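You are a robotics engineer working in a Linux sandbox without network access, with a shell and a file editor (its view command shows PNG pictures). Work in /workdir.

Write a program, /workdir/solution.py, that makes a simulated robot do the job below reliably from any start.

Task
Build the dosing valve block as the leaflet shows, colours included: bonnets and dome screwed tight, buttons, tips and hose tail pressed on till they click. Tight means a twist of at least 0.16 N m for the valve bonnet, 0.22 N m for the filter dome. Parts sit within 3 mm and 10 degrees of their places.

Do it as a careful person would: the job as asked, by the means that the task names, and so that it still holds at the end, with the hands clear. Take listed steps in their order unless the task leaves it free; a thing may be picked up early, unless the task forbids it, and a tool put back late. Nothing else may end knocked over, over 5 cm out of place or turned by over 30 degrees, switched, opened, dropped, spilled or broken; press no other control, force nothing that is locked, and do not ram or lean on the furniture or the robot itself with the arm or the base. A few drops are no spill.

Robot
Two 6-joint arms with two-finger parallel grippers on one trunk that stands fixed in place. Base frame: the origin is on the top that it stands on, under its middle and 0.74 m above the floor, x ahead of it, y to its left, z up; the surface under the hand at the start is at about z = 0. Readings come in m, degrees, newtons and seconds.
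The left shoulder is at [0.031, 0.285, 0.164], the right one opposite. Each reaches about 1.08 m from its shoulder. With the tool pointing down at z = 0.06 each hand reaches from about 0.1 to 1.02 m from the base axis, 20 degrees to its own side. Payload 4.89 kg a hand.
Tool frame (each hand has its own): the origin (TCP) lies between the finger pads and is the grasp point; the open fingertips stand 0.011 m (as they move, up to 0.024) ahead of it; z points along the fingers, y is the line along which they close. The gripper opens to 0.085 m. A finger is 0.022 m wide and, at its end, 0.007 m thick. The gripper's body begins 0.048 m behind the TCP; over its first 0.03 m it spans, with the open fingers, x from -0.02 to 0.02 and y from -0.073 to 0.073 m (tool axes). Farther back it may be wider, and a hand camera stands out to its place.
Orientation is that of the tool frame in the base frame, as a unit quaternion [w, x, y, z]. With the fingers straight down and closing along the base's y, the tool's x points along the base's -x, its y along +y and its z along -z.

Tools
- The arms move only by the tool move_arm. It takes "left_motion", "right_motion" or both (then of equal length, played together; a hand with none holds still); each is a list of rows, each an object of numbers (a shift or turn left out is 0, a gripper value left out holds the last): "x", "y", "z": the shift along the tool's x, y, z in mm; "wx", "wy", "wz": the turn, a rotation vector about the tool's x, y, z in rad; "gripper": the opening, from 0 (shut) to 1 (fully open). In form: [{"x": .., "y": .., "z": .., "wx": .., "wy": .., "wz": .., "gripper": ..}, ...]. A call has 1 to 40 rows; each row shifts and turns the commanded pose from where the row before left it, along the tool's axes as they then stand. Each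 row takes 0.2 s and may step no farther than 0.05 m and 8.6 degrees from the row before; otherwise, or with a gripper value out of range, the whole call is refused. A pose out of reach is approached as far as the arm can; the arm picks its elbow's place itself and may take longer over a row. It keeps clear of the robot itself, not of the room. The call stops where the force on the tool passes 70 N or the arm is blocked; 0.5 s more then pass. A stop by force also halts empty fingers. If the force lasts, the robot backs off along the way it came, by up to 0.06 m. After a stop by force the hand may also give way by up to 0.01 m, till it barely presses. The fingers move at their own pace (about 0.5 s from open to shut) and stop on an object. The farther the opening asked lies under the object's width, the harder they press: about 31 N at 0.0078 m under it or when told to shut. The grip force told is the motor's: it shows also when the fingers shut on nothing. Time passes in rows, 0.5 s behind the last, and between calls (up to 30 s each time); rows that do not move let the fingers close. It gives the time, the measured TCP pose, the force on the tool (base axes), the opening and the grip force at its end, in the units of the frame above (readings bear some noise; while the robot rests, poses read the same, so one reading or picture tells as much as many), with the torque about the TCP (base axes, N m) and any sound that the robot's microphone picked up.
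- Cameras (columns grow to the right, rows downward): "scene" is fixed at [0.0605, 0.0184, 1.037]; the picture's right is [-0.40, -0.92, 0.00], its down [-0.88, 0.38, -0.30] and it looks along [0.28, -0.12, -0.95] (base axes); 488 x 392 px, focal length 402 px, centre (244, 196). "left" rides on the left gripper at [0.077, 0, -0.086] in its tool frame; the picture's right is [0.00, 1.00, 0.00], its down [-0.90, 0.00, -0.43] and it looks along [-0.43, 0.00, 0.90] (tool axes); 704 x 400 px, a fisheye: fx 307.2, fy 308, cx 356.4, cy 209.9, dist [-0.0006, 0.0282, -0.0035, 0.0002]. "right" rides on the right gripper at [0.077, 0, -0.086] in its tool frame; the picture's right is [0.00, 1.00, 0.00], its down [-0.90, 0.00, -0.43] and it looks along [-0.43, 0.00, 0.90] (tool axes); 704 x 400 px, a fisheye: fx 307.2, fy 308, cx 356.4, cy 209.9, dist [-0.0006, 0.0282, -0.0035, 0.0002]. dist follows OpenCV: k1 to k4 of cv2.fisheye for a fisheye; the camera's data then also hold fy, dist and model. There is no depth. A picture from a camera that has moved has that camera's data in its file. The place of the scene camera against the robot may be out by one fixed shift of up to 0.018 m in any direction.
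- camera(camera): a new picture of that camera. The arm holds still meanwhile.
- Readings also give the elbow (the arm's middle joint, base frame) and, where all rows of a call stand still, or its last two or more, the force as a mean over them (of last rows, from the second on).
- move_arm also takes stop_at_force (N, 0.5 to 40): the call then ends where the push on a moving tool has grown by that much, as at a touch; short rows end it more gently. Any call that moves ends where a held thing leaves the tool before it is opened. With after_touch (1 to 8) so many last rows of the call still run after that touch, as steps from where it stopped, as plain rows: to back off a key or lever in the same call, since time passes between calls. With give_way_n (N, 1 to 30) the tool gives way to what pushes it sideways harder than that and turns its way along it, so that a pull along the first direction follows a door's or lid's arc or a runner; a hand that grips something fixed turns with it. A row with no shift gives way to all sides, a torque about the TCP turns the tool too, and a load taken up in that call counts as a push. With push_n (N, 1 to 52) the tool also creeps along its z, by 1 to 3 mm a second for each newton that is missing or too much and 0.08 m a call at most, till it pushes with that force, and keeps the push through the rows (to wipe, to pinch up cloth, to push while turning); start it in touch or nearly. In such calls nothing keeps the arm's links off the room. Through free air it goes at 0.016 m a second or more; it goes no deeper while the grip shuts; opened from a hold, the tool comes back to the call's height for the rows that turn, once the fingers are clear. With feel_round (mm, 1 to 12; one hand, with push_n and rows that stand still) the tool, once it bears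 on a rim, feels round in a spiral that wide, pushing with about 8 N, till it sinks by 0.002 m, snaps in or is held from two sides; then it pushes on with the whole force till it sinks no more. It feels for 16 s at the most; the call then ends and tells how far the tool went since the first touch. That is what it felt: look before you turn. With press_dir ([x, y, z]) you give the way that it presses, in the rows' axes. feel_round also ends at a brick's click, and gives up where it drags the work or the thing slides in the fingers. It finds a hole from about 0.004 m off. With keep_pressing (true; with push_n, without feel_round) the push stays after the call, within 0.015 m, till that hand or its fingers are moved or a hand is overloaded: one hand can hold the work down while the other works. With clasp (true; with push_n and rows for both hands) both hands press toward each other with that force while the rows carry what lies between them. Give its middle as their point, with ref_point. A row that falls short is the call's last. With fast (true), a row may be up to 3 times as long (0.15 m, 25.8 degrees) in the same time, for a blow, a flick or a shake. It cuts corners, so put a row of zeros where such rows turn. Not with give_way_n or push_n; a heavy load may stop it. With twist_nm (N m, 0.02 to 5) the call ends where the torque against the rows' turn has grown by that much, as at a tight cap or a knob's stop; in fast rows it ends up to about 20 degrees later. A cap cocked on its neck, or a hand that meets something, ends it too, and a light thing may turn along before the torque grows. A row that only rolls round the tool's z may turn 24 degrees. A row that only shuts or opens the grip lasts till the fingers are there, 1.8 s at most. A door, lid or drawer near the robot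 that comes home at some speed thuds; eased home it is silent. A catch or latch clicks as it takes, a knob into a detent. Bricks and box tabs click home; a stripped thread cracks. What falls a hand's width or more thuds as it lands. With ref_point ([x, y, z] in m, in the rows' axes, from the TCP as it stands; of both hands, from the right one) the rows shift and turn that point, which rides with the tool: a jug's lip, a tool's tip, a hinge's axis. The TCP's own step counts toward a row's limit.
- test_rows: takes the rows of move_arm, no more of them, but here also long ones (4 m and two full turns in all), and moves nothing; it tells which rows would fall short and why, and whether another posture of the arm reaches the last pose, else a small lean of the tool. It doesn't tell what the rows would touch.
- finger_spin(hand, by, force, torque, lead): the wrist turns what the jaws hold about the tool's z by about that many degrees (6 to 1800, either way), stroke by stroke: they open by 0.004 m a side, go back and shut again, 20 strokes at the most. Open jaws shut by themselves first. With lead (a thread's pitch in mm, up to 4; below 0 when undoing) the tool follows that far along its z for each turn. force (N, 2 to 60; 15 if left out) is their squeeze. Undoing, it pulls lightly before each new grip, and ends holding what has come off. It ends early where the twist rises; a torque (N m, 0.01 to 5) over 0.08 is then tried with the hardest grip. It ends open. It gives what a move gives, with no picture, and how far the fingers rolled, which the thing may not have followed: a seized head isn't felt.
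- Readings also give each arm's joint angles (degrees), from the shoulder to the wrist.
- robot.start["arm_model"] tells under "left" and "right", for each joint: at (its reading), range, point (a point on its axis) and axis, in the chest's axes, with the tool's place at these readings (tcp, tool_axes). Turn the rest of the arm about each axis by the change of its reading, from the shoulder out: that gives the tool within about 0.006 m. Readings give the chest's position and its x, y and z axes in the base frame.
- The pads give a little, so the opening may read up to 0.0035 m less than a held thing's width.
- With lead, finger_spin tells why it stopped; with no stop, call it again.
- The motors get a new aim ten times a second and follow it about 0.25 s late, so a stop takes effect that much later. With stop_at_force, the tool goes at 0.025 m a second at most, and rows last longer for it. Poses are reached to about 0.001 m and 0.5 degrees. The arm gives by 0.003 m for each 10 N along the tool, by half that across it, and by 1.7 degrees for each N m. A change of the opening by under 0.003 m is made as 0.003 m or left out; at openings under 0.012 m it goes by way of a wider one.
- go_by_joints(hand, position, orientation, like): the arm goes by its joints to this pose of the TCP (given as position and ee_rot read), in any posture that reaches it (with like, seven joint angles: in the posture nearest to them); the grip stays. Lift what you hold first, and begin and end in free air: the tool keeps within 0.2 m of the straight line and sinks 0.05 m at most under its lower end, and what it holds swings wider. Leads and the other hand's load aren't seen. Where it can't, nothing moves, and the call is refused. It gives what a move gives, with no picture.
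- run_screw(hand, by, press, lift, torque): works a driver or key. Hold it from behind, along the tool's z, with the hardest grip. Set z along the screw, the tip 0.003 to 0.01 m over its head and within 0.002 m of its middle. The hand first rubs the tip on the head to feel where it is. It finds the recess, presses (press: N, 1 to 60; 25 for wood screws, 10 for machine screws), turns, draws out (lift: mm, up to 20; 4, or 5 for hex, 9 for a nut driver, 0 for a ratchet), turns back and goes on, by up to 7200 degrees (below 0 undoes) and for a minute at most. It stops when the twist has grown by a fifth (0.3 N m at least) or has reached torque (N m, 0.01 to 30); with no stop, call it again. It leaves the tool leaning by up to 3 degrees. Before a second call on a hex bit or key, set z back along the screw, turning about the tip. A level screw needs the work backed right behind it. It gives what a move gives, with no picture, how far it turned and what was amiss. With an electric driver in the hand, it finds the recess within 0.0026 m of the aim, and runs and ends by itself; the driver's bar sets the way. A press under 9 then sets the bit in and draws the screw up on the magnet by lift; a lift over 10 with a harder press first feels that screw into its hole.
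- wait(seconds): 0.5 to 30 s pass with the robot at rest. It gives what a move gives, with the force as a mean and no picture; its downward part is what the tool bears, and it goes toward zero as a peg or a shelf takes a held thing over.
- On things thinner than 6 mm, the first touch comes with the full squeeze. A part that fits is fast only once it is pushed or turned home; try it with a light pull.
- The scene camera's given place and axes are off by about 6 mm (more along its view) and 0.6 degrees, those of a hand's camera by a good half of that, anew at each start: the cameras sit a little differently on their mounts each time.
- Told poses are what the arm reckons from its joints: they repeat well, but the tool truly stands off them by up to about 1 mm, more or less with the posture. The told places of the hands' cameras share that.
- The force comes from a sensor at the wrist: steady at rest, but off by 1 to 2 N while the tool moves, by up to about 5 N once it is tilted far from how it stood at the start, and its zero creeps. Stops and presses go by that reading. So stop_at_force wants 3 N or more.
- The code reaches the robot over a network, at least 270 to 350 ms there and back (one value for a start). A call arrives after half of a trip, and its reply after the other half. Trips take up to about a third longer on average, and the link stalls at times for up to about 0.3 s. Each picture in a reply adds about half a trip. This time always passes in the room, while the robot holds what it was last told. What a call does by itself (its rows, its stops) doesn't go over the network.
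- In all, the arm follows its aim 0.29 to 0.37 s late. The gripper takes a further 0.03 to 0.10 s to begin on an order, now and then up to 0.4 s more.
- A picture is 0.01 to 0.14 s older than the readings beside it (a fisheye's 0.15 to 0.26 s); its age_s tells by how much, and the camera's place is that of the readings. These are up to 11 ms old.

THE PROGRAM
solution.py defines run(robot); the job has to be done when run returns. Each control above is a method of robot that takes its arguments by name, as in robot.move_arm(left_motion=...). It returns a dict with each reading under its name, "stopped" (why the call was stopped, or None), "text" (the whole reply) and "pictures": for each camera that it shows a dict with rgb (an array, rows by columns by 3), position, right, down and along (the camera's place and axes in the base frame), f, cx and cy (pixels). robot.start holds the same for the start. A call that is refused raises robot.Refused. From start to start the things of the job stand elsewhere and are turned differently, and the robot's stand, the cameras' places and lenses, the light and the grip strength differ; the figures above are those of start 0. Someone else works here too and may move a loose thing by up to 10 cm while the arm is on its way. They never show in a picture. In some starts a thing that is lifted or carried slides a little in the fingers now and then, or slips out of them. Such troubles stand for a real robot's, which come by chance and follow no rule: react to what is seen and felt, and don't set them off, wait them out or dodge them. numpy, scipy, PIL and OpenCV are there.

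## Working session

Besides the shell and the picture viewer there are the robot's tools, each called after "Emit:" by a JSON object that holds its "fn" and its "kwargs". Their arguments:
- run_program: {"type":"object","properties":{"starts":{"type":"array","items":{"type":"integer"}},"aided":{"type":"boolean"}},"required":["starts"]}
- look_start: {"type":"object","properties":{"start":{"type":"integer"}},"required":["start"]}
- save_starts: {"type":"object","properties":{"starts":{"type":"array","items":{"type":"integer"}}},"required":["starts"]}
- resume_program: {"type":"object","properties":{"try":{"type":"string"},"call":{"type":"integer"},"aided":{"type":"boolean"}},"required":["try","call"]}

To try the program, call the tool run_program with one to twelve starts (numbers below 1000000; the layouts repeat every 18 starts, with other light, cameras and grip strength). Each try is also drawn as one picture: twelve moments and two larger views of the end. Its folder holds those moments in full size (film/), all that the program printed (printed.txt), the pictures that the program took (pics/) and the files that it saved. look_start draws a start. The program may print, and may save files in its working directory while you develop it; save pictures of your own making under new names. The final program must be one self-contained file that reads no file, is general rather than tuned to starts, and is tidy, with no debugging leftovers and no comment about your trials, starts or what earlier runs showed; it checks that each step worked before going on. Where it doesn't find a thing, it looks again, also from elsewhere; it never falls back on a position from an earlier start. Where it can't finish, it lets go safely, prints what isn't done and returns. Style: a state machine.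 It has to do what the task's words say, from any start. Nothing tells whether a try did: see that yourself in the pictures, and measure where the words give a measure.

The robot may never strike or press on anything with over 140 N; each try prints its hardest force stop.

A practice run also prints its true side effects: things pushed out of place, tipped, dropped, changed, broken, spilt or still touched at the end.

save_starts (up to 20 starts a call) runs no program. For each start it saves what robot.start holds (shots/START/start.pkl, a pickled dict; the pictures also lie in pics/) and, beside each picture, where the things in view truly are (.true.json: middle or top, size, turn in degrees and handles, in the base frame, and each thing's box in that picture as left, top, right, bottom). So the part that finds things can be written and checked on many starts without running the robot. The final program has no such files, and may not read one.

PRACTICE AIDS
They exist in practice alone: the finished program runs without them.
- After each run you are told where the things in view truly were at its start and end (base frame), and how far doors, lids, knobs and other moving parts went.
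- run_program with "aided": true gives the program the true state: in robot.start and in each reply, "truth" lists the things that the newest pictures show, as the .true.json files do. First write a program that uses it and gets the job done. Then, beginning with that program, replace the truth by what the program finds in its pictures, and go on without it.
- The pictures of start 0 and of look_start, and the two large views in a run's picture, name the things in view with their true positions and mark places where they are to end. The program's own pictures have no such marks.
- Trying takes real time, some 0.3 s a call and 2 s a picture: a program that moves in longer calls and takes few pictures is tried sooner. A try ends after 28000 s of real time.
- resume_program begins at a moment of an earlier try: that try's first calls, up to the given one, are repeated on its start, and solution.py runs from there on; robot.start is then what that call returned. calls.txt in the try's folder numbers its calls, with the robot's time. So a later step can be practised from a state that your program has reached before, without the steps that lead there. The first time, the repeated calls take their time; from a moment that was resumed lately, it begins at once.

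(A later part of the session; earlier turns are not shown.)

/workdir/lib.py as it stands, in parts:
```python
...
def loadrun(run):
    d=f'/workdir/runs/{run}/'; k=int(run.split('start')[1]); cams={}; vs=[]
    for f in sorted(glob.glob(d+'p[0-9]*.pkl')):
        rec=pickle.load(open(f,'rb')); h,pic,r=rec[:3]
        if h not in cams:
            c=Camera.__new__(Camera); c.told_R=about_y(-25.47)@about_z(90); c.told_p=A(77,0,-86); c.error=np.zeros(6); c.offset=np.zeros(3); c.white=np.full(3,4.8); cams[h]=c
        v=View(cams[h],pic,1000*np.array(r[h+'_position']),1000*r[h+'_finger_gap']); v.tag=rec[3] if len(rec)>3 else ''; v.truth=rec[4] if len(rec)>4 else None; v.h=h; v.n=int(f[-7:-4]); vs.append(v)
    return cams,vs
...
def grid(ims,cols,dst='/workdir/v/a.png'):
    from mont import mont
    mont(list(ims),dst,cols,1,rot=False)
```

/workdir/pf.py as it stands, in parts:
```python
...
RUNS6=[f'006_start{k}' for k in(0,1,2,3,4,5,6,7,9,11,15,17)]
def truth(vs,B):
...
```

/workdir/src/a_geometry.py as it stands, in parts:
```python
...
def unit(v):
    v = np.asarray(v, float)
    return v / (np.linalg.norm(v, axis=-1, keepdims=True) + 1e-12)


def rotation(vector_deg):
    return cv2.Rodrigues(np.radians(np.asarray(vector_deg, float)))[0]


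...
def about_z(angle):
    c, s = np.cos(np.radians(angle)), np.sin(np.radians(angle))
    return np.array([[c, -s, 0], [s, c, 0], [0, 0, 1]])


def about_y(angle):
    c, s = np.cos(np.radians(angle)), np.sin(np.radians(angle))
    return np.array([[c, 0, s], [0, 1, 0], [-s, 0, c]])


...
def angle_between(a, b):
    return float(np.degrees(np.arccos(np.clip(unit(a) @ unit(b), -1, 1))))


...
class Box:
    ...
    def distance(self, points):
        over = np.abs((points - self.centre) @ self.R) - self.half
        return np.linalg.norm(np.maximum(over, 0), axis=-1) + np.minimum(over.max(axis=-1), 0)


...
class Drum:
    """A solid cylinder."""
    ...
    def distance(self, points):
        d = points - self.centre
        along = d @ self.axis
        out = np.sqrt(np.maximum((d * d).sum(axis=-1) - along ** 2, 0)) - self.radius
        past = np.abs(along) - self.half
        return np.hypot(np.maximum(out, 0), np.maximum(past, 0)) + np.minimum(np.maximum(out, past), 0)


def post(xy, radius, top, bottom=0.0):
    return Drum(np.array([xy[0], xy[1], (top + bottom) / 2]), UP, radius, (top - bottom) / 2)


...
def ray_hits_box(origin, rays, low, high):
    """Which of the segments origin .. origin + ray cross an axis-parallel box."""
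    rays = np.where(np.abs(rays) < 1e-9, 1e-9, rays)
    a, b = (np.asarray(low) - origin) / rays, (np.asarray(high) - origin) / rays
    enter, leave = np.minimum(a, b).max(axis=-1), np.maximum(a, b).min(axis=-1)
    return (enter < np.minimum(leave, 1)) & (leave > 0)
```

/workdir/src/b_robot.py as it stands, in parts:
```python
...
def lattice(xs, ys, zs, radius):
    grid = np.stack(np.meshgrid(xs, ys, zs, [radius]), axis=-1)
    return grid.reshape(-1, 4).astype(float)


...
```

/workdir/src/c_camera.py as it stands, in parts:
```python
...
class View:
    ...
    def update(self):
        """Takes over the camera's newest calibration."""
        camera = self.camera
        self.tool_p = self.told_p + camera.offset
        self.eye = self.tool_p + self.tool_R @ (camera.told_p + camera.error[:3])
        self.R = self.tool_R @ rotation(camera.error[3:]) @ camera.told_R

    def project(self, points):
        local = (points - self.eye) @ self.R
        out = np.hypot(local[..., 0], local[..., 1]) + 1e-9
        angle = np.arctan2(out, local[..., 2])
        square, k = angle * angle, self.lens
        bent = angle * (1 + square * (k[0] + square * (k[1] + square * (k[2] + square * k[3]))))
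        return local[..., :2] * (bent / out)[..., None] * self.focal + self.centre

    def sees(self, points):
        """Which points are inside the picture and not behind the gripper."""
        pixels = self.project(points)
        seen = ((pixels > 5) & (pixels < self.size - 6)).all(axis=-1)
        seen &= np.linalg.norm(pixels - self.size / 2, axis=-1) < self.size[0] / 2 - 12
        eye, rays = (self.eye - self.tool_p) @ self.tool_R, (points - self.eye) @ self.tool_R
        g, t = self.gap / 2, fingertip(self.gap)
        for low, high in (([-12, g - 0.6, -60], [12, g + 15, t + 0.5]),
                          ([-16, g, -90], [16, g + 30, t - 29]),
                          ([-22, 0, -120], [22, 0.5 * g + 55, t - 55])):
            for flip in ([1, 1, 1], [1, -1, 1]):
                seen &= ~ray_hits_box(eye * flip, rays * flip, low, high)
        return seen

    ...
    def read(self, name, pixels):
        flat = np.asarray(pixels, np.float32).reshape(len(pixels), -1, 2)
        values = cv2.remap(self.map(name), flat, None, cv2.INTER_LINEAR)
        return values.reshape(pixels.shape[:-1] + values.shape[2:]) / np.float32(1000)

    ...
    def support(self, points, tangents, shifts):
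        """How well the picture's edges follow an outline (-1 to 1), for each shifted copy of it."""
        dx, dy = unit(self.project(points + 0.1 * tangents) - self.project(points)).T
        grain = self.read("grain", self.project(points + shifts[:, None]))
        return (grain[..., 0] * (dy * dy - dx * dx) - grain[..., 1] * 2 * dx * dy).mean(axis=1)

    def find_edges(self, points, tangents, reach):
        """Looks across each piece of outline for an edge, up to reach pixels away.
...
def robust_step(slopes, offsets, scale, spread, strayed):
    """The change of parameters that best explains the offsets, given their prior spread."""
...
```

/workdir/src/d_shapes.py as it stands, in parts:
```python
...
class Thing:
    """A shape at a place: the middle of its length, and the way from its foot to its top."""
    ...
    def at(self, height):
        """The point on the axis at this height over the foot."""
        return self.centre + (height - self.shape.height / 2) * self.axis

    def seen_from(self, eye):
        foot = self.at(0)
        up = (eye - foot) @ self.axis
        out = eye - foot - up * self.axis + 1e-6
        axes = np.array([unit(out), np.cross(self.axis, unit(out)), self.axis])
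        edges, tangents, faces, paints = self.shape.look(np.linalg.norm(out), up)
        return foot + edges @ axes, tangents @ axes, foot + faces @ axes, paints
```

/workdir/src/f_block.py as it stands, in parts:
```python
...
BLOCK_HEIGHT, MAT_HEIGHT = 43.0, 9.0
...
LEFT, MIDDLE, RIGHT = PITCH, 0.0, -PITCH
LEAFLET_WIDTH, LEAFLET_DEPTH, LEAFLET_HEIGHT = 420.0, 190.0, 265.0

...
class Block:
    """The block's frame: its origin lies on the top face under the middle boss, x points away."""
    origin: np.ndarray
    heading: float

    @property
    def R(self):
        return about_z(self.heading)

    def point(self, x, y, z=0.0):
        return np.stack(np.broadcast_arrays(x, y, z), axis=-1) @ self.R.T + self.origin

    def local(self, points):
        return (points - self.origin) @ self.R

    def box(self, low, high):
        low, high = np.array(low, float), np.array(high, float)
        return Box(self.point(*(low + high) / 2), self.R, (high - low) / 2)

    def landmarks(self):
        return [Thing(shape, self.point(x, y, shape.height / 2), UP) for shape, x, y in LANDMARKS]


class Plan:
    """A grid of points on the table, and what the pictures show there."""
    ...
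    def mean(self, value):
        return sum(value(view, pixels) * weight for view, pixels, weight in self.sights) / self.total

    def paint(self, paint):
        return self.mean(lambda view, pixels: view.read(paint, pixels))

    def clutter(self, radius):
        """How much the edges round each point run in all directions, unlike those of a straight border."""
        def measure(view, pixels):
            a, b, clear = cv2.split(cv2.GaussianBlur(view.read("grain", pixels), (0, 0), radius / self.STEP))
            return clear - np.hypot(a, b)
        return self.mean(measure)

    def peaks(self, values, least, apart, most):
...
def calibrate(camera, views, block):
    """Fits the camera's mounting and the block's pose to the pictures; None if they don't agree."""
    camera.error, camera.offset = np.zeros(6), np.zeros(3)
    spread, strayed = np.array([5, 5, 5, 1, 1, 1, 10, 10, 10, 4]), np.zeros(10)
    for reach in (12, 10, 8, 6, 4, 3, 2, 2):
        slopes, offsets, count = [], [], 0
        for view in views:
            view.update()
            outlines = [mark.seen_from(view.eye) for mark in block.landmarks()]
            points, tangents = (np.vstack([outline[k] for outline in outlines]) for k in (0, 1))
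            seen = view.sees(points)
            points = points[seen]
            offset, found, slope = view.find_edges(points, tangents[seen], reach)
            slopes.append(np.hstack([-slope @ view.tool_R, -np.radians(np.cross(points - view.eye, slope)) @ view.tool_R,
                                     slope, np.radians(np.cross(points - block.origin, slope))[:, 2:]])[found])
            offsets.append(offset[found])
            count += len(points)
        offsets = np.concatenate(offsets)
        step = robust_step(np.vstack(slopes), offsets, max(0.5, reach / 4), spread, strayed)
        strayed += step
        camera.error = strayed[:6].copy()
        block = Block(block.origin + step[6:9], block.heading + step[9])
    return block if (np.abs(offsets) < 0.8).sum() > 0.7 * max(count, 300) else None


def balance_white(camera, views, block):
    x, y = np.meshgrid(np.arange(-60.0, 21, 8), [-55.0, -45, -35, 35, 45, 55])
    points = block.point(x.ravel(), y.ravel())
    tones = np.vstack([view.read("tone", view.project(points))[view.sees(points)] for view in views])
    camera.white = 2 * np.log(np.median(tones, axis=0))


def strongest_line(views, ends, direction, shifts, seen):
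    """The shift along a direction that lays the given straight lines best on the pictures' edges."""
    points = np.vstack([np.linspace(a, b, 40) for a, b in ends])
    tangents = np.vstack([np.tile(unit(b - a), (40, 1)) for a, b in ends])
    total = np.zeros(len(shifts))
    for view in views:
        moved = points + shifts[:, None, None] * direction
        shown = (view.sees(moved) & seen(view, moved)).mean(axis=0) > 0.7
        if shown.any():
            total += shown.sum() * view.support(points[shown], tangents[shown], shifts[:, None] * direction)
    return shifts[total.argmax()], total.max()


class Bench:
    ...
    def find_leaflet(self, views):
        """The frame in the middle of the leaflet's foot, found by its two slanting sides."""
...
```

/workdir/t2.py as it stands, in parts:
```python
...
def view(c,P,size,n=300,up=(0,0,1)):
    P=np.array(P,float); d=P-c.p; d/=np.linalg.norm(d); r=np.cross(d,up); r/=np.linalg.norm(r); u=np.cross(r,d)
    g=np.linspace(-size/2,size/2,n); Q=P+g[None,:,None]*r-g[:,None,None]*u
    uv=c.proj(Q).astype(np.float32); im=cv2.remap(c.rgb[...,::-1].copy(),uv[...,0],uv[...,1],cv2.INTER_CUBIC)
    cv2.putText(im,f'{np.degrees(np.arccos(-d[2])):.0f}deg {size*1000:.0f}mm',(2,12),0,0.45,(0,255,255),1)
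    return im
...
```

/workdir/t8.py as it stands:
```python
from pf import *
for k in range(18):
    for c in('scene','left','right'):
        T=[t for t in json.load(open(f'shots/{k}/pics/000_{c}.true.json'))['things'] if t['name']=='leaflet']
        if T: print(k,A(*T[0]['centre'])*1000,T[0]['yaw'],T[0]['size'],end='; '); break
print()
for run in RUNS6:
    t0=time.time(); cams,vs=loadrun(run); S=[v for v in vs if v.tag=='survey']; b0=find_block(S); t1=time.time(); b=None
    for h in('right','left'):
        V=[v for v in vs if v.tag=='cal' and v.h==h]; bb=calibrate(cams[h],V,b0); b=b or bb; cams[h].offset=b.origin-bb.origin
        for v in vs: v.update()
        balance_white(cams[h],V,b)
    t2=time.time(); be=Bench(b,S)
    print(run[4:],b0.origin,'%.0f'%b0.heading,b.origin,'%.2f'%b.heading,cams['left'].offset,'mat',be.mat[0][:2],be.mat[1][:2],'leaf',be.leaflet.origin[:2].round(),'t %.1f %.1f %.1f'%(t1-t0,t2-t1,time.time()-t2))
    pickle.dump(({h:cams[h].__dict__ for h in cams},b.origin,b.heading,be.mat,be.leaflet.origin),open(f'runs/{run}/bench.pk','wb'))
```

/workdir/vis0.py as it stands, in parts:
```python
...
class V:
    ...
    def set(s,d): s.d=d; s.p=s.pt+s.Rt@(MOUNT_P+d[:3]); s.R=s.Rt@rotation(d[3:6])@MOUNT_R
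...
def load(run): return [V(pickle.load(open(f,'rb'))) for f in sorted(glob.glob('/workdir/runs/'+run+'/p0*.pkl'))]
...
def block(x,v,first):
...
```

View /workdir/v/a.png

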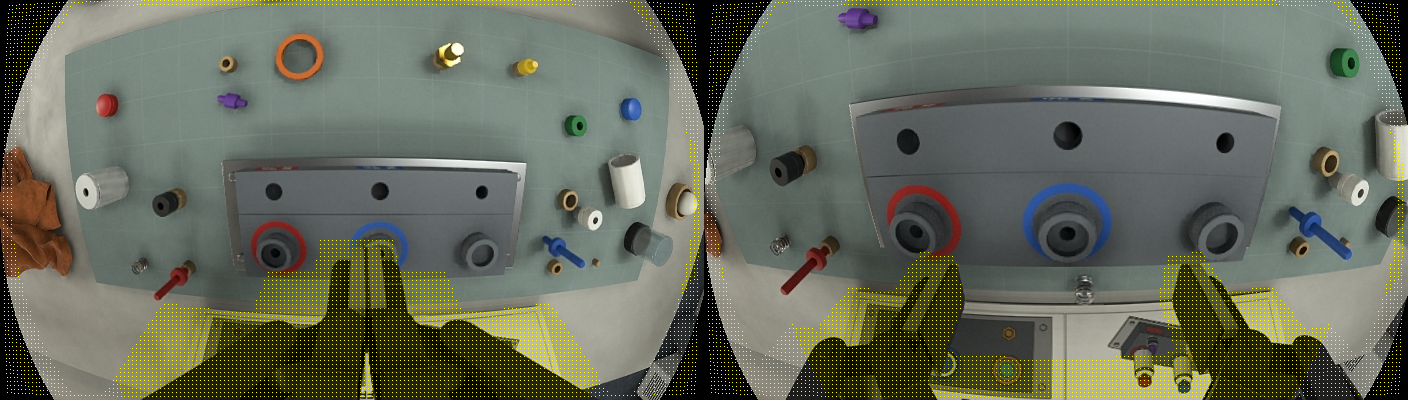

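```bash
cd /workdir; python - <<'EOF'
s=open('src/c_camera.py').read()
s=s.replace("([-16, g, -90], [16, g + 30, t - 29])","([-14, g + 2, -90], [14, g + 28, t - 40])").replace("([-22, 0, -120], [22, 0.5 * g + 55, t - 55])","([-19, 0, -120], [19, 0.5 * g + 52, -46])").replace("([-12, g - 0.6, -60], [12, g + 15, t + 0.5])","([-11, g - 0.3, -60], [11, g + 14, t])")
open('src/c_camera.py','w').write(s)
s=open('src/f_block.py').read()
s=s.replace("""            points = points[seen]
""","""            if not seen.any():
                continue
            points = points[seen]
""").replace("""        offsets = np.concatenate(offsets)
        step""","""        if count < 300:
            return None
        offsets = np.concatenate(offsets)
        step""").replace("0.7 * max(count, 300)","0.7 * count").replace("""    tones = np.vstack([view.read("tone", view.project(points))[view.sees(points)] for view in views])""","""    tones = np.vstack([view.read("tone", view.project(points))[view.sees(points)] for view in views])""")
open('src/f_block.py','w').write(s)
EOF
python t8.py | sed 's/np.float64//g'
```

```text
7 [573. -88. 133.] -89.0 [0.42, 0.193, 0.265]; 
start0 [426. -90.  43.] 0 [425.38 -94.93  42.93] -0.03 [0.37 0.13 0.08] mat [(-230.0), (-390.0)] [(80.0), (390.0)] leaf [514. -95.] t 0.4 0.2 2.0
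start1 [426. -45.  43.] -2 [425.36 -44.96  42.52] 0.04 [ 0.37  0.11 -0.53] mat [(-230.0), (-389.0)] [(79.0), (389.0)] leaf [ 516. -104.] t 0.3 0.1 1.7
start2 [423. -96.  43.] 0 [424.96 -95.12  42.73] 0.11 [ 0.15 -0.4   0.11] mat [(-230.0), (-389.0)] [(79.0), (389.0)] leaf [ 522. -110.] t 0.3 0.1 1.9
start3 [429. -96.  43.] 0 [424.6  -95.23  43.  ] 0.11 [-0.9   0.17 -0.39] mat [(-229.0), (-389.0)] [(80.0), (390.0)] leaf [511. -95.] t 0.3 0.1 1.9
start4 [426.   6.  43.] 0 [425.24   4.62  42.62] 0.00 [-0.   -0.83 -0.93] mat [(-231.0), (-388.0)] [(79.0), (390.0)] leaf [513. -39.] t 0.3 0.1 2.1
start5 [426. -93.  43.] 0 [424.9  -94.96  42.87] 0.05 [0.41 0.03 0.27] mat [(-230.0), (-390.0)] [(79.0), (389.0)] leaf [ 519. -118.] t 0.3 0.1 2.1
start6 [423. -99.  43.] 0 [425.25 -94.82  43.37] 0.08 [0.36 0.33 0.02] mat [(-230.0), (-389.0)] [(79.0), (390.0)] leaf [ 522. -106.] t 0.3 0.2 2.1
start7 [375. -93.  43.] 0 [375.13 -95.    42.84] 0.08 [-0.17  0.16 -0.25] mat [(-229.0), (-390.0)] [(80.0), (390.0)] leaf [467. -89.] t 0.3 0.1 2.1
start9 [426. -99.  43.] 0 [425.39 -95.41  42.95] 0.08 [ 0.43 -0.36 -0.29] mat [(-230.0), (-390.0)] [(79.0), (390.0)] leaf [ 522. -120.] t 0.4 0.1 2.0
start11 [426. -96.  43.] 0 [425.98 -95.46  43.15] 0.01 [ 1.06 -0.56 -0.05] mat [(-231.0), (-390.0)] [(79.0), (389.0)] leaf [529. -64.] t 0.3 0.1 2.0
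start15 [426. -93.  43.] 0 [425.23 -95.03  43.28] -0.01 [-0.17 -0.28 -0.19] mat [(-231.0), (-390.0)] [(79.0), (389.0)] leaf [519. -84.] t 0.3 0.1 2.1
start17 [426.   6.  43.] 0 [425.23   5.49  43.3 ] 0.17 [-0.35  0.75  0.02] mat [(-230.0), (-390.0)] [(80.0), (391.0)] leaf [514.   6.] t 0.4 0.1 2.1
```

```bash
cd /workdir; cat >> pf.py <<'EOF'
def ready(run):
    cams,vs=loadrun(run); d,o,hd,mat,lf=pickle.load(open(f'runs/{run}/bench.pk','rb'))
    for h in cams: cams[h].__dict__.update(d[h])
    for v in vs: v.update()
    return cams,vs,Block(o,hd),Block(lf,hd)
def draw(v,lines,s=1):
    im=cv2.resize(v.rgb[...,::-1],None,fx=s,fy=s,interpolation=cv2.INTER_CUBIC)
    for a,b in lines:
        for q in ((v.project(np.linspace(a,b,40))+.5)*s).astype(int): cv2.circle(im,tuple(q),1 if s>1.5 else 0,(0,0,255),-1)
    return cv2.rotate(im,cv2.ROTATE_180)
EOF
cat > t9.py <<'EOF'
from pf import *
ims=[]
for run,i in(('006_start7',6),('006_start1',0),('006_start2',11),('006_start11',0)):
    cams,vs,b,lf=ready(run); S=[v for v in vs if v.tag=='survey']; p=lf.point; q=b.point
    L=[(p(0,-210),p(0,210)),(p(0,-210),p(190,-210,265)),(p(0,210),p(190,210,265)),(p(0,210),p(190,210)),(p(0,-210),p(190,-210))]
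    for x0,x1,y,z in((-70,30,125,0),(-82,42,148,-30)): L+=[(q(x0,-y,z),q(x0,y,z)),(q(x1,-y,z),q(x1,y,z)),(q(x0,y,z),q(x1,y,z)),(q(x0,-y,z),q(x1,-y,z))]
    ims.append(draw(S[i],L,1.2))
grid(ims,2)
EOF
python t9.py
```

```text
(no output)
```

View /workdir/v/a.png

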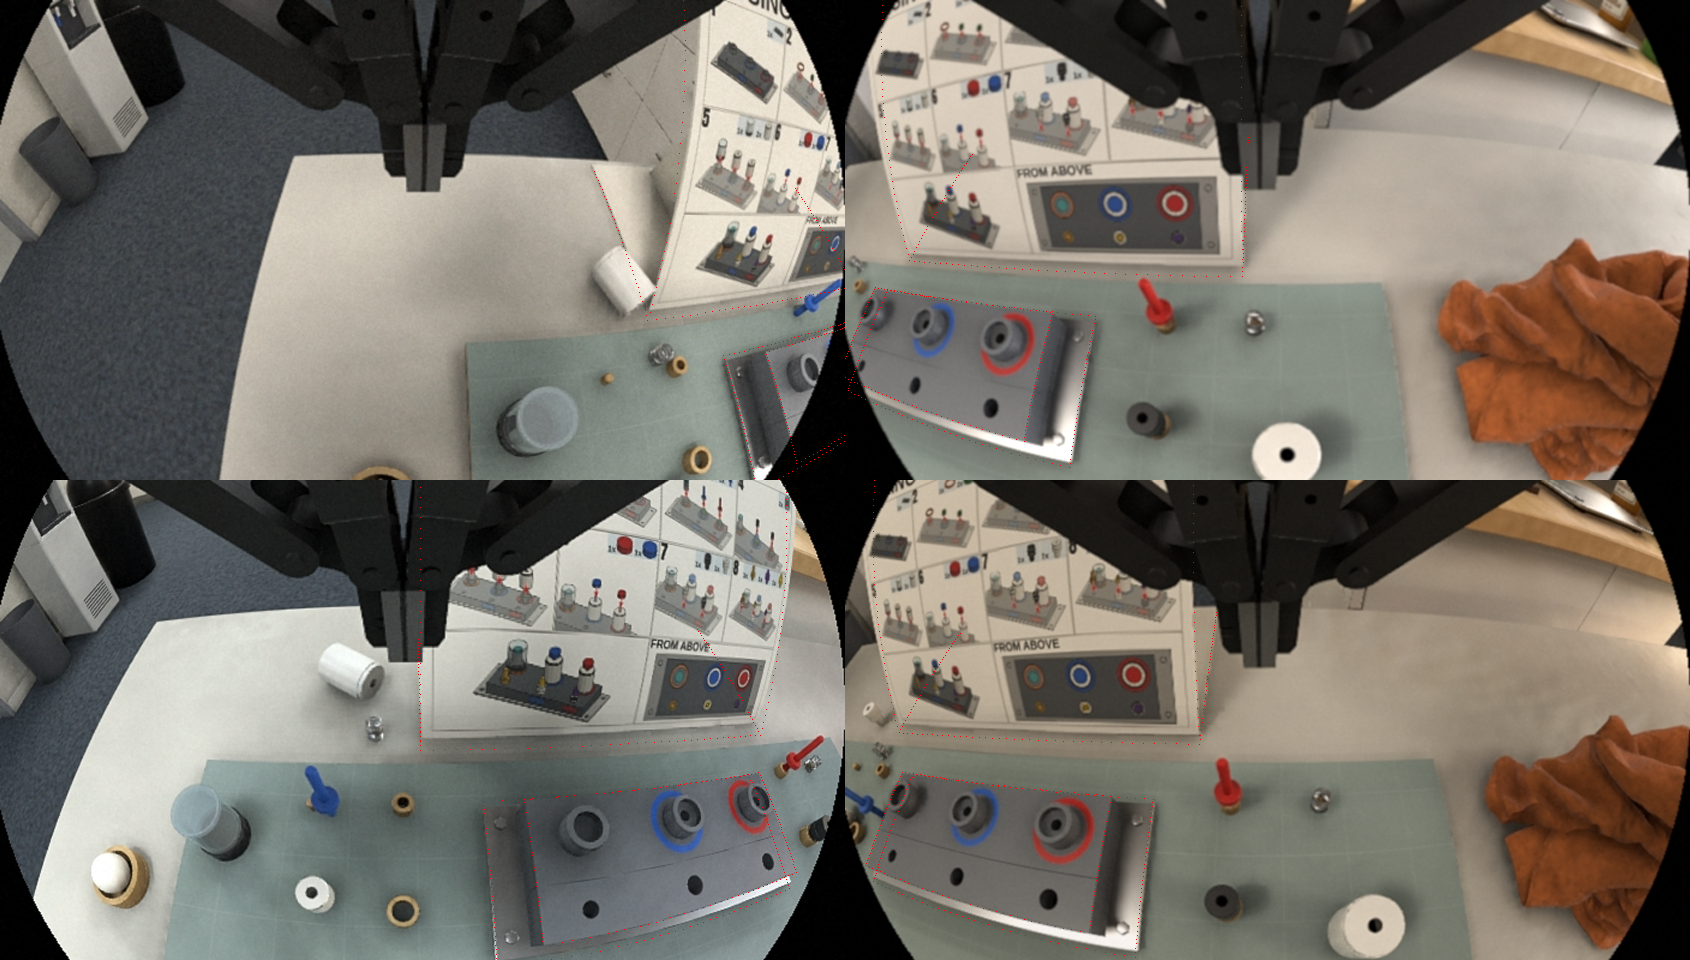

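```bash
cd /workdir; python - <<'EOF'
s=open('src/f_block.py').read()
i=s.index("def strongest_line")
s=s[:i]+'''def find_leaflet(views, block):
    """The frame in the middle of the leaflet's foot, found by its two slanting sides."""
    slope, shifts = np.array([LEAFLET_DEPTH, 0, LEAFLET_HEIGHT]), np.arange(-90, 90.1, 1.5)
    sides = np.vstack([np.outer(np.linspace(0.03, 0.55, 20), slope) + [0, y, 0]
                       for y in (-LEAFLET_WIDTH / 2, LEAFLET_WIDTH / 2)])
    best, found = -np.inf, None
    for back in np.arange(86, 117, 5.0):
        for turn in np.arange(-4.5, 4.6, 1.5):
            foot = Block(block.point(back, 0, -BLOCK_HEIGHT), block.heading + turn)
            points, moves = foot.point(*sides.T), np.outer(shifts, foot.R[:, 1])
            total = np.zeros(len(shifts))
            for view in views:
                shown = view.sees(points)
                if shown.any():
                    total += shown.sum() * view.support(points[shown], foot.R @ unit(slope), moves)
            if total.max() > best:
                best, found = total.max(), Block(foot.origin + moves[total.argmax()], foot.heading)
    return found


class Bench:
    """What stays put: the table, the block on its mat and the leaflet."""

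    def __init__(self, block, leaflet):
        self.block, self.leaflet = block, leaflet
        self.table = block.origin[2] - BLOCK_HEIGHT
        self.steps = [block.box([-230, -390, -60], [80, 390, MAT_HEIGHT - BLOCK_HEIGHT]),
                      block.box([-82, -148, -60], [42, 148, -30]),
                      block.box([-70, -125, -60], [30, 125, 0])]
        lean = np.degrees(np.arctan2(LEAFLET_DEPTH, LEAFLET_HEIGHT))
        length = np.hypot(LEAFLET_DEPTH, LEAFLET_HEIGHT)
        panel_R = leaflet.R @ about_y(lean)
        self.panel = Box(leaflet.origin + panel_R @ [30, 0, length / 2], panel_R,
                         np.array([33, LEAFLET_WIDTH / 2 + 2, length / 2 + 4]))
        self.solids = [Box(np.array([0, 0, self.table - 100]), np.eye(3), np.array([3000, 3000, 100])),
                       *self.steps, self.panel,
                       leaflet.box([0, -LEAFLET_WIDTH / 2, 0], [LEAFLET_DEPTH, LEAFLET_WIDTH / 2, 4]),
                       *(post(block.point(0, y), 16, block.origin[2] + height)
                         for y, height in ((LEFT, 18), (MIDDLE, 16), (RIGHT, 16))),
                       *(post(SHOULDER * [1, side, 1], 80, 240) for side in (1, -1)),
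                       post([-20, 0], 70, 900)]

    def ground(self, points):
        """The height of what lies under the points."""
        height = np.full(points.shape[:-1], self.table)
        for step in self.steps:
            inside = (np.abs((points - step.centre) @ step.R) < step.half)[..., :2].all(axis=-1)
            height = np.where(inside, step.centre[2] + step.half[2], height)
        return height

    def in_sight(self, view, points):
        """Which points neither the block nor the leaflet hides from this view."""
        hidden = False
        for box in (self.steps[-1], self.panel):
            hidden = hidden | ray_hits_box((view.eye - box.centre) @ box.R, (points - view.eye) @ box.R,
                                           1 - box.half, box.half - 1)
        return ~hidden
'''
s=s.replace("420.0, 190.0, 265.0","420.0, 184.0, 262.0")
open('src/f_block.py','w').write(s)
s=open('src/d_shapes.py').read()
s+='''
    @property
    def lean(self):
        return angle_between(self.axis, UP)
'''
open('src/d_shapes.py','w').write(s)
EOF
cat > src/g_finding.py <<'EOF'


# ---------------------------------------------------------------- finding the parts

def rate(thing, views, shifts, shown):
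    """How well the pictures bear out a thing's outline and paints, for each shifted copy of it."""
    total, weights = 0.0, 1e-6
    for view in views:
        edges, tangents, faces, paints = thing.seen_from(view.eye)
        seen = shown(view, np.vstack([edges, faces]))
        on_edge, on_face = seen[:len(edges)], seen[len(edges):]
        if on_edge.sum() < 8 or not on_face.any():
            continue
        thin = max(1, on_edge.sum() // 45) if len(shifts) > 1 else 1
        outline = view.support(edges[on_edge][::thin], tangents[on_edge][::thin], shifts)
        pixels, paints = view.project(faces[on_face][::thin] + shifts[:, None]), paints[on_face][::thin]
        colour = sum(view.read(paint, pixels[:, paints == paint]).sum(axis=1) for paint in set(paints)) / len(paints)
        total, weights = total + on_edge.mean() * outline * colour, weights + on_edge.mean()
    return total / weights + np.zeros(len(shifts))


def refine(thing, views, shown, spread, reaches=(4, 3, 2, 2), axes=np.eye(3)):
    """Moves a thing onto the pictures' edges; spread says how far it may shift along and turn about the axes."""
    thing, strayed = replace(thing), np.zeros(6)
    for reach in reaches:
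        slopes, offsets = [np.zeros((0, 6))], [np.zeros(0)]
        for view in views:
            edges, tangents, _, _ = thing.seen_from(view.eye)
            seen = shown(view, edges)
            if seen.any():
                offset, found, slope = view.find_edges(edges[seen], tangents[seen], reach)
                turning = np.radians(np.cross(edges[seen] - thing.centre, slope))
                slopes.append(np.hstack([slope @ axes, turning @ axes])[found])
                offsets.append(offset[found])
        step = robust_step(np.vstack(slopes), np.concatenate(offsets), max(0.5, reach / 4), spread, strayed)
        strayed += step
        thing.centre, thing.axis = thing.centre + axes @ step[:3], rotation(axes @ step[3:]) @ thing.axis
    thing.score = float(rate(thing, views, np.zeros((1, 3)), shown)[0])
    return thing


def resting(shape, point, axis):
    """The shape with this axis, lying or standing on the given point."""
    r, z = shape.corners.T
    drop = (r * np.hypot(axis[0], axis[1]) - (z - shape.height / 2) * axis[2]).max()
    return Thing(shape, point + drop * UP, axis)


def lying_axes(shape):
    """The ways in which a shape can lie: level, or with one end of it on the ground."""
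    return [about_z(heading) @ about_y(lean)[:, 2] for lean in LYING.get(shape.name.split()[-1], (90,))
            for heading in range(0, 360, 15)]


LYING = {"stem": (98, 70), "nozzle": (90, 78), "tail": (90, 104), "gasket": ()}
RAISED = {"gasket": (0, 7), "tail": (0, 2), "tip": (0, 2)}       # by their stands


class Finder:
    """Finds parts in a set of pictures."""

    def __init__(self, bench, views):
        self.bench, self.views = bench, views

    def shown(self, view, points):
        return view.sees(points) & self.bench.in_sight(view, points)

    def nearest(self, point, count=3):
        around = point + np.vstack([12 * np.eye(3), -12 * np.eye(3)[:2]])
        views = [view for view in self.views if self.shown(view, around).mean() > 0.7]
        return sorted(views, key=lambda view: np.linalg.norm(view.eye - point))[:count]

    def search(self, shape, point, axes, radius):
        """The best match of a shape near a point, resting with one of the given axes."""
        views = self.nearest(point)
        if not views:
            return None
        step = np.linalg.norm(views[0].eye - point) / 125
        shifts = lattice(*[np.arange(-radius, radius + 0.1, step)] * 2, [0], 0)[:, :3]
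        shifts = shifts[np.linalg.norm(shifts, axis=1) <= radius]
        guesses = []
        for ground in set(self.bench.ground(point + shifts).round(1)):
            for axis in axes:
                for raised in RAISED.get(shape.name.split()[-1], (0,)) if axis[2] > 0.9 else (0,):
                    thing = resting(shape, np.array([point[0], point[1], ground + raised]), axis)
                    scores = rate(thing, views, shifts, self.shown)
                    guesses.append(Thing(shape, thing.centre + shifts[scores.argmax()], axis, scores.max()))
        guesses = sorted(guesses, key=lambda thing: -thing.score)[:3]
        return max((self.settle(thing, views) for thing in guesses if thing.score > 0.15),
                   key=lambda thing: thing.score, default=None)

    def settle(self, thing, views):
        """Refines a guess; a thing stands straight unless leaning fits it clearly better."""
        free = refine(thing, views, self.shown, [4, 4, 1.5, 6, 6, 6])
        if abs(thing.axis[2]) < 0.98:
            return free
        straight = refine(replace(thing, axis=np.sign(thing.axis[2]) * UP), views, self.shown, [4, 4, 0.4, 0.01, 0.01, 0.01])
        return free if free.score > straight.score + 0.06 else straight

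    def survey(self, wanted, known):
        """Finds as many of each shape as wanted, keeping off the things already known."""
        plan = Plan(self.views, lambda points: self.bench.ground(points) + 11, self.bench.in_sight)
        taken, found = list(known), []
        for shape in sorted(wanted, key=lambda shape: shape.paint in GREYS):
            spread = shape.radius / 2 / plan.STEP
            likely = cv2.GaussianBlur(plan.paint(shape.paint), (0, 0), spread)
            if shape.paint in GREYS:
                likely = likely * plan.clutter(0.6 * shape.radius) * 3
            spots = plan.peaks(likely, 0.06, 1.2 * shape.radius + 6, 30)
            spots = [spot for spot in spots if all(thing.solid.distance(spot) > -3 for thing in taken)]
            matches = []
            for axes in ([UP], lying_axes(shape) + [-UP]):
                for spot in spots:
                    if sum(thing.score > SURE for thing in matches) >= wanted[shape]:
                        break
                    match = self.search(shape, spot, axes, max(14, 0.4 * shape.height))
                    if match and not any(match.overlaps(thing) for thing in taken):
                        matches = best_apart(matches + [match])
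            matches = [thing for thing in matches if thing.score > DOUBTFUL][:wanted[shape]]
            taken += matches
            found += matches
        return found


SURE, DOUBTFUL = 0.55, 0.2


def best_apart(things):
    kept = []
    for thing in sorted(things, key=lambda thing: -thing.score):
        if not any(thing.overlaps(other) for other in kept):
            kept.append(thing)
    return kept
EOF
cat >> src/d_shapes.py <<'EOF'

    @property
    def solid(self):
        return Drum(self.centre, self.axis, self.shape.radius, self.shape.height / 2)

    def overlaps(self, other):
        core = np.array([self.at(share * self.shape.height) for share in (0.25, 0.5, 0.75)])
        return other.solid.distance(core).min() < 0.3 * min(self.shape.radius, other.shape.radius)
EOF
cat > t10.py <<'EOF'
from pf import *
import collections
W=collections.Counter({s:2 if s in(SEAT,SPRING,BONNET) else 1 for s in SHAPES})
SC=collections.defaultdict(list)
for run in (RUNS6 if len(sys.argv)<2 else [f'006_start{k}' for k in sys.argv[1:]]):
    cams,vs,b,lf=ready(run); S=[v for v in vs if v.tag=='survey']; t0=time.time(); lf=find_leaflet([v for v in S if v.eye[0]>300],b); t1=time.time(); be=Bench(b,lf)
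    F=Finder(be,S).survey(W,[]); TT=truth(vs,b.origin.round()); out=[]
    for t in TT:
        m=[f for f in F if f.shape is t.shape and np.linalg.norm(f.centre-t.centre)<12]
        if not m: out.append(f'MISS {t.shape.name} {t.centre} {t.tilt}'); continue
        f=m[0]; f.ok=1; e=np.linalg.norm(f.centre-t.centre); SC[t.shape.name+('' if t.tilt<10 else ' L')].append(f.score)
        if e>2.5 or abs(min(f.lean,180-f.lean)-min(t.tilt,180-t.tilt))>8 or (t.tilt<10 and f.lean>10): out.append(f'{t.shape.name} e{e:.1f} lean {f.lean:.0f}/{t.tilt} s{f.score:.2f}')
    out+=[f'FALSE {f.shape.name} {f.centre.round()} {f.lean:.0f} s{f.score:.2f}' for f in F if not hasattr(f,'ok')]
    print(run[4:],'t %.1f %.1f'%(t1-t0,time.time()-t1),b.local(lf.origin)[:2].round(),'%.1f'%lf.heading,'; '.join(out),flush=True)
    pickle.dump([(f.shape.name,f.centre,f.axis,f.score) for f in F],open(f'runs/{run}/found.pk','wb'))
print('; '.join('%s %.2f-%.2f-%.2f'%(k,min(v),np.median(v),max(v)) for k,v in sorted(SC.items())))
EOF
python t10.py
```

```text
start0 t 0.3 24.6 [86. -2.] -0.0 MISS spring [494. -81.  19.] 0; bonnet e5.0 lean 90/90 s0.48; MISS dome [435. 255.  37.] 0; hose tail e2.5 lean 0/0 s0.39; FALSE spring [426. -97.  50.] 95 s0.30; FALSE dome [755. 142.  21.] 87 s0.31
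start1 t 0.3 16.2 [ 99. -60.] 3.0 MISS spring [ 465. -325.   19.] 0; MISS dome [435. 305.  37.] 0; FALSE spring [351. 171.  14.] 89 s0.32; FALSE dome [733. 165.  20.] 85 s0.27
start2 t 0.3 21.0 [101. -15.] 0.1 MISS spring [ 465. -375.   19.] 0; MISS bonnet [598. 165.  20.] 90; MISS dome [435. 255.  37.] 0; FALSE spring [ 427. -101.   50.] 82 s0.35; FALSE dome [ 374. -204.   41.] 0 s0.29; FALSE bonnet [434. 256.  37.] 2 s0.51
start3 t 0.3 25.1 [91.  0.] 1.6 MISS spring [429. 110.  19.] 0; MISS white nozzle [385. 115.  27.] 0; MISS spring [ 465. -375.   19.] 0; MISS dome [435. 255.  37.] 0; FALSE spring [373. -95.  52.] 176 s0.39; FALSE spring [388. 119.  19.] 180 s0.39; FALSE dome [751. 138.  20.] 91 s0.35; FALSE white nozzle [ 728. -446.   11.] 100 s0.39
start4 t 0.4 19.8 [ 86. -44.] 0.0 spring e1.5 lean 180/0 s0.37; MISS spring [ 465. -275.   19.] 0; MISS gasket [255. -65.  19.] 0; MISS bonnet [553. 309.  20.] 90; MISS dome [435. 355.  37.] 0; FALSE gasket [ 477. -465.    9.] 0 s0.24; FALSE spring [426.   4.  53.] 93 s0.38; FALSE dome [732. 179.  21.] 91 s0.30; FALSE bonnet [435. 354.  34.] 0 s0.48
start5 t 0.3 22.0 [107. -24.] 3.0 MISS spring [497.  83.  19.] 0; MISS bonnet [ 365. -395.   35.] 0; MISS dome [435. 255.  37.] 0; FALSE spring [732. 100.   7.] 88 s0.33; FALSE dome [750. 133.  21.] 85 s0.37; FALSE bonnet [434. 255.  35.] 0 s0.36
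start6 t 0.3 23.3 [ 96. -12.] 0.1 MISS spring [355. 148.  19.] 0; seat e1.5 lean 154/37 s0.63; MISS spring [ 465. -375.   19.] 0; MISS bonnet [442.  97.  29.] 90; MISS dome [435. 255.  37.] 0; FALSE spring [427. -99.  51.] 98 s0.34; FALSE spring [729. 242.   8.] 80 s0.32; FALSE dome [745. 148.  21.] 93 s0.36; FALSE bonnet [434. 256.  37.] 2 s0.45
start7 t 0.3 28.5 [101.   4.] 3.1 spring e0.6 lean 180/0 s0.38; MISS white nozzle [311. 147.  27.] 0; MISS spring [ 415. -375.   19.] 0; MISS bonnet [498. 149.  19.] 90; MISS dome [385. 255.  37.] 0; FALSE spring [313. 154.  19.] 180 s0.36; FALSE dome [740. 147.  20.] 96 s0.32; FALSE bonnet [385. 255.  35.] 180 s0.60; FALSE white nozzle [ 494. -100.   12.] 92 s0.47
start9 t 0.3 24.6 [102. -25.] 1.6 spring e0.7 lean 180/0 s0.39; spring e0.6 lean 180/0 s0.31; MISS dome [435. 255.  37.] 0; hose tail e2.8 lean 0/0 s0.35; FALSE dome [  95. -387.   22.] 85 s0.24
start11 t 0.3 22.9 [106.  31.] 0.0 MISS spring [ 465. -375.   19.] 0; filter e8.0 lean 97/90 s0.42; bonnet e4.0 lean 90/90 s0.46; MISS dome [436. 255.  37.] 0; FALSE spring [ 429. -100.   50.] 100 s0.36; FALSE dome [763. 140.  21.] 92 s0.36
start15 t 0.4 19.6 [91. 12.] -1.5 spring e0.6 lean 180/0 s0.35; MISS dome [435. 255.  37.] 0; FALSE dome [764. 135.  21.] 89 s0.37
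start17 t 0.4 13.5 [86. -1.] 0.2 MISS spring [476. 251.  19.] 0; MISS spring [ 465. -275.   19.] 0; MISS gasket [255. -65.  19.] 0; FALSE gasket [ 406. -454.   10.] 0 s0.26; FALSE spring [422.   6.  55.] 9 s0.39; FALSE spring [428. -89.  53.] 85 s0.34
black nozzle 0.54-0.71-0.76; blue button 0.89-0.90-0.92; blue stem 0.57-0.68-0.75; bonnet 0.77-0.85-0.92; bonnet L 0.46-0.66-0.86; dome 0.56-0.56-0.56; filter 0.57-0.74-0.80; filter L 0.42-0.42-0.42; gasket 0.89-0.92-0.92; hose tail 0.34-0.38-0.53; purple tip L 0.23-0.39-0.48; red button 0.85-0.89-0.93; red stem 0.57-0.64-0.70; seat 0.62-0.83-0.87; seat L 0.63-0.63-0.63; spring 0.31-0.37-0.40; white nozzle 0.59-0.85-0.87; white nozzle L 0.44-0.44-0.44; yellow tip 0.58-0.68-0.76
```

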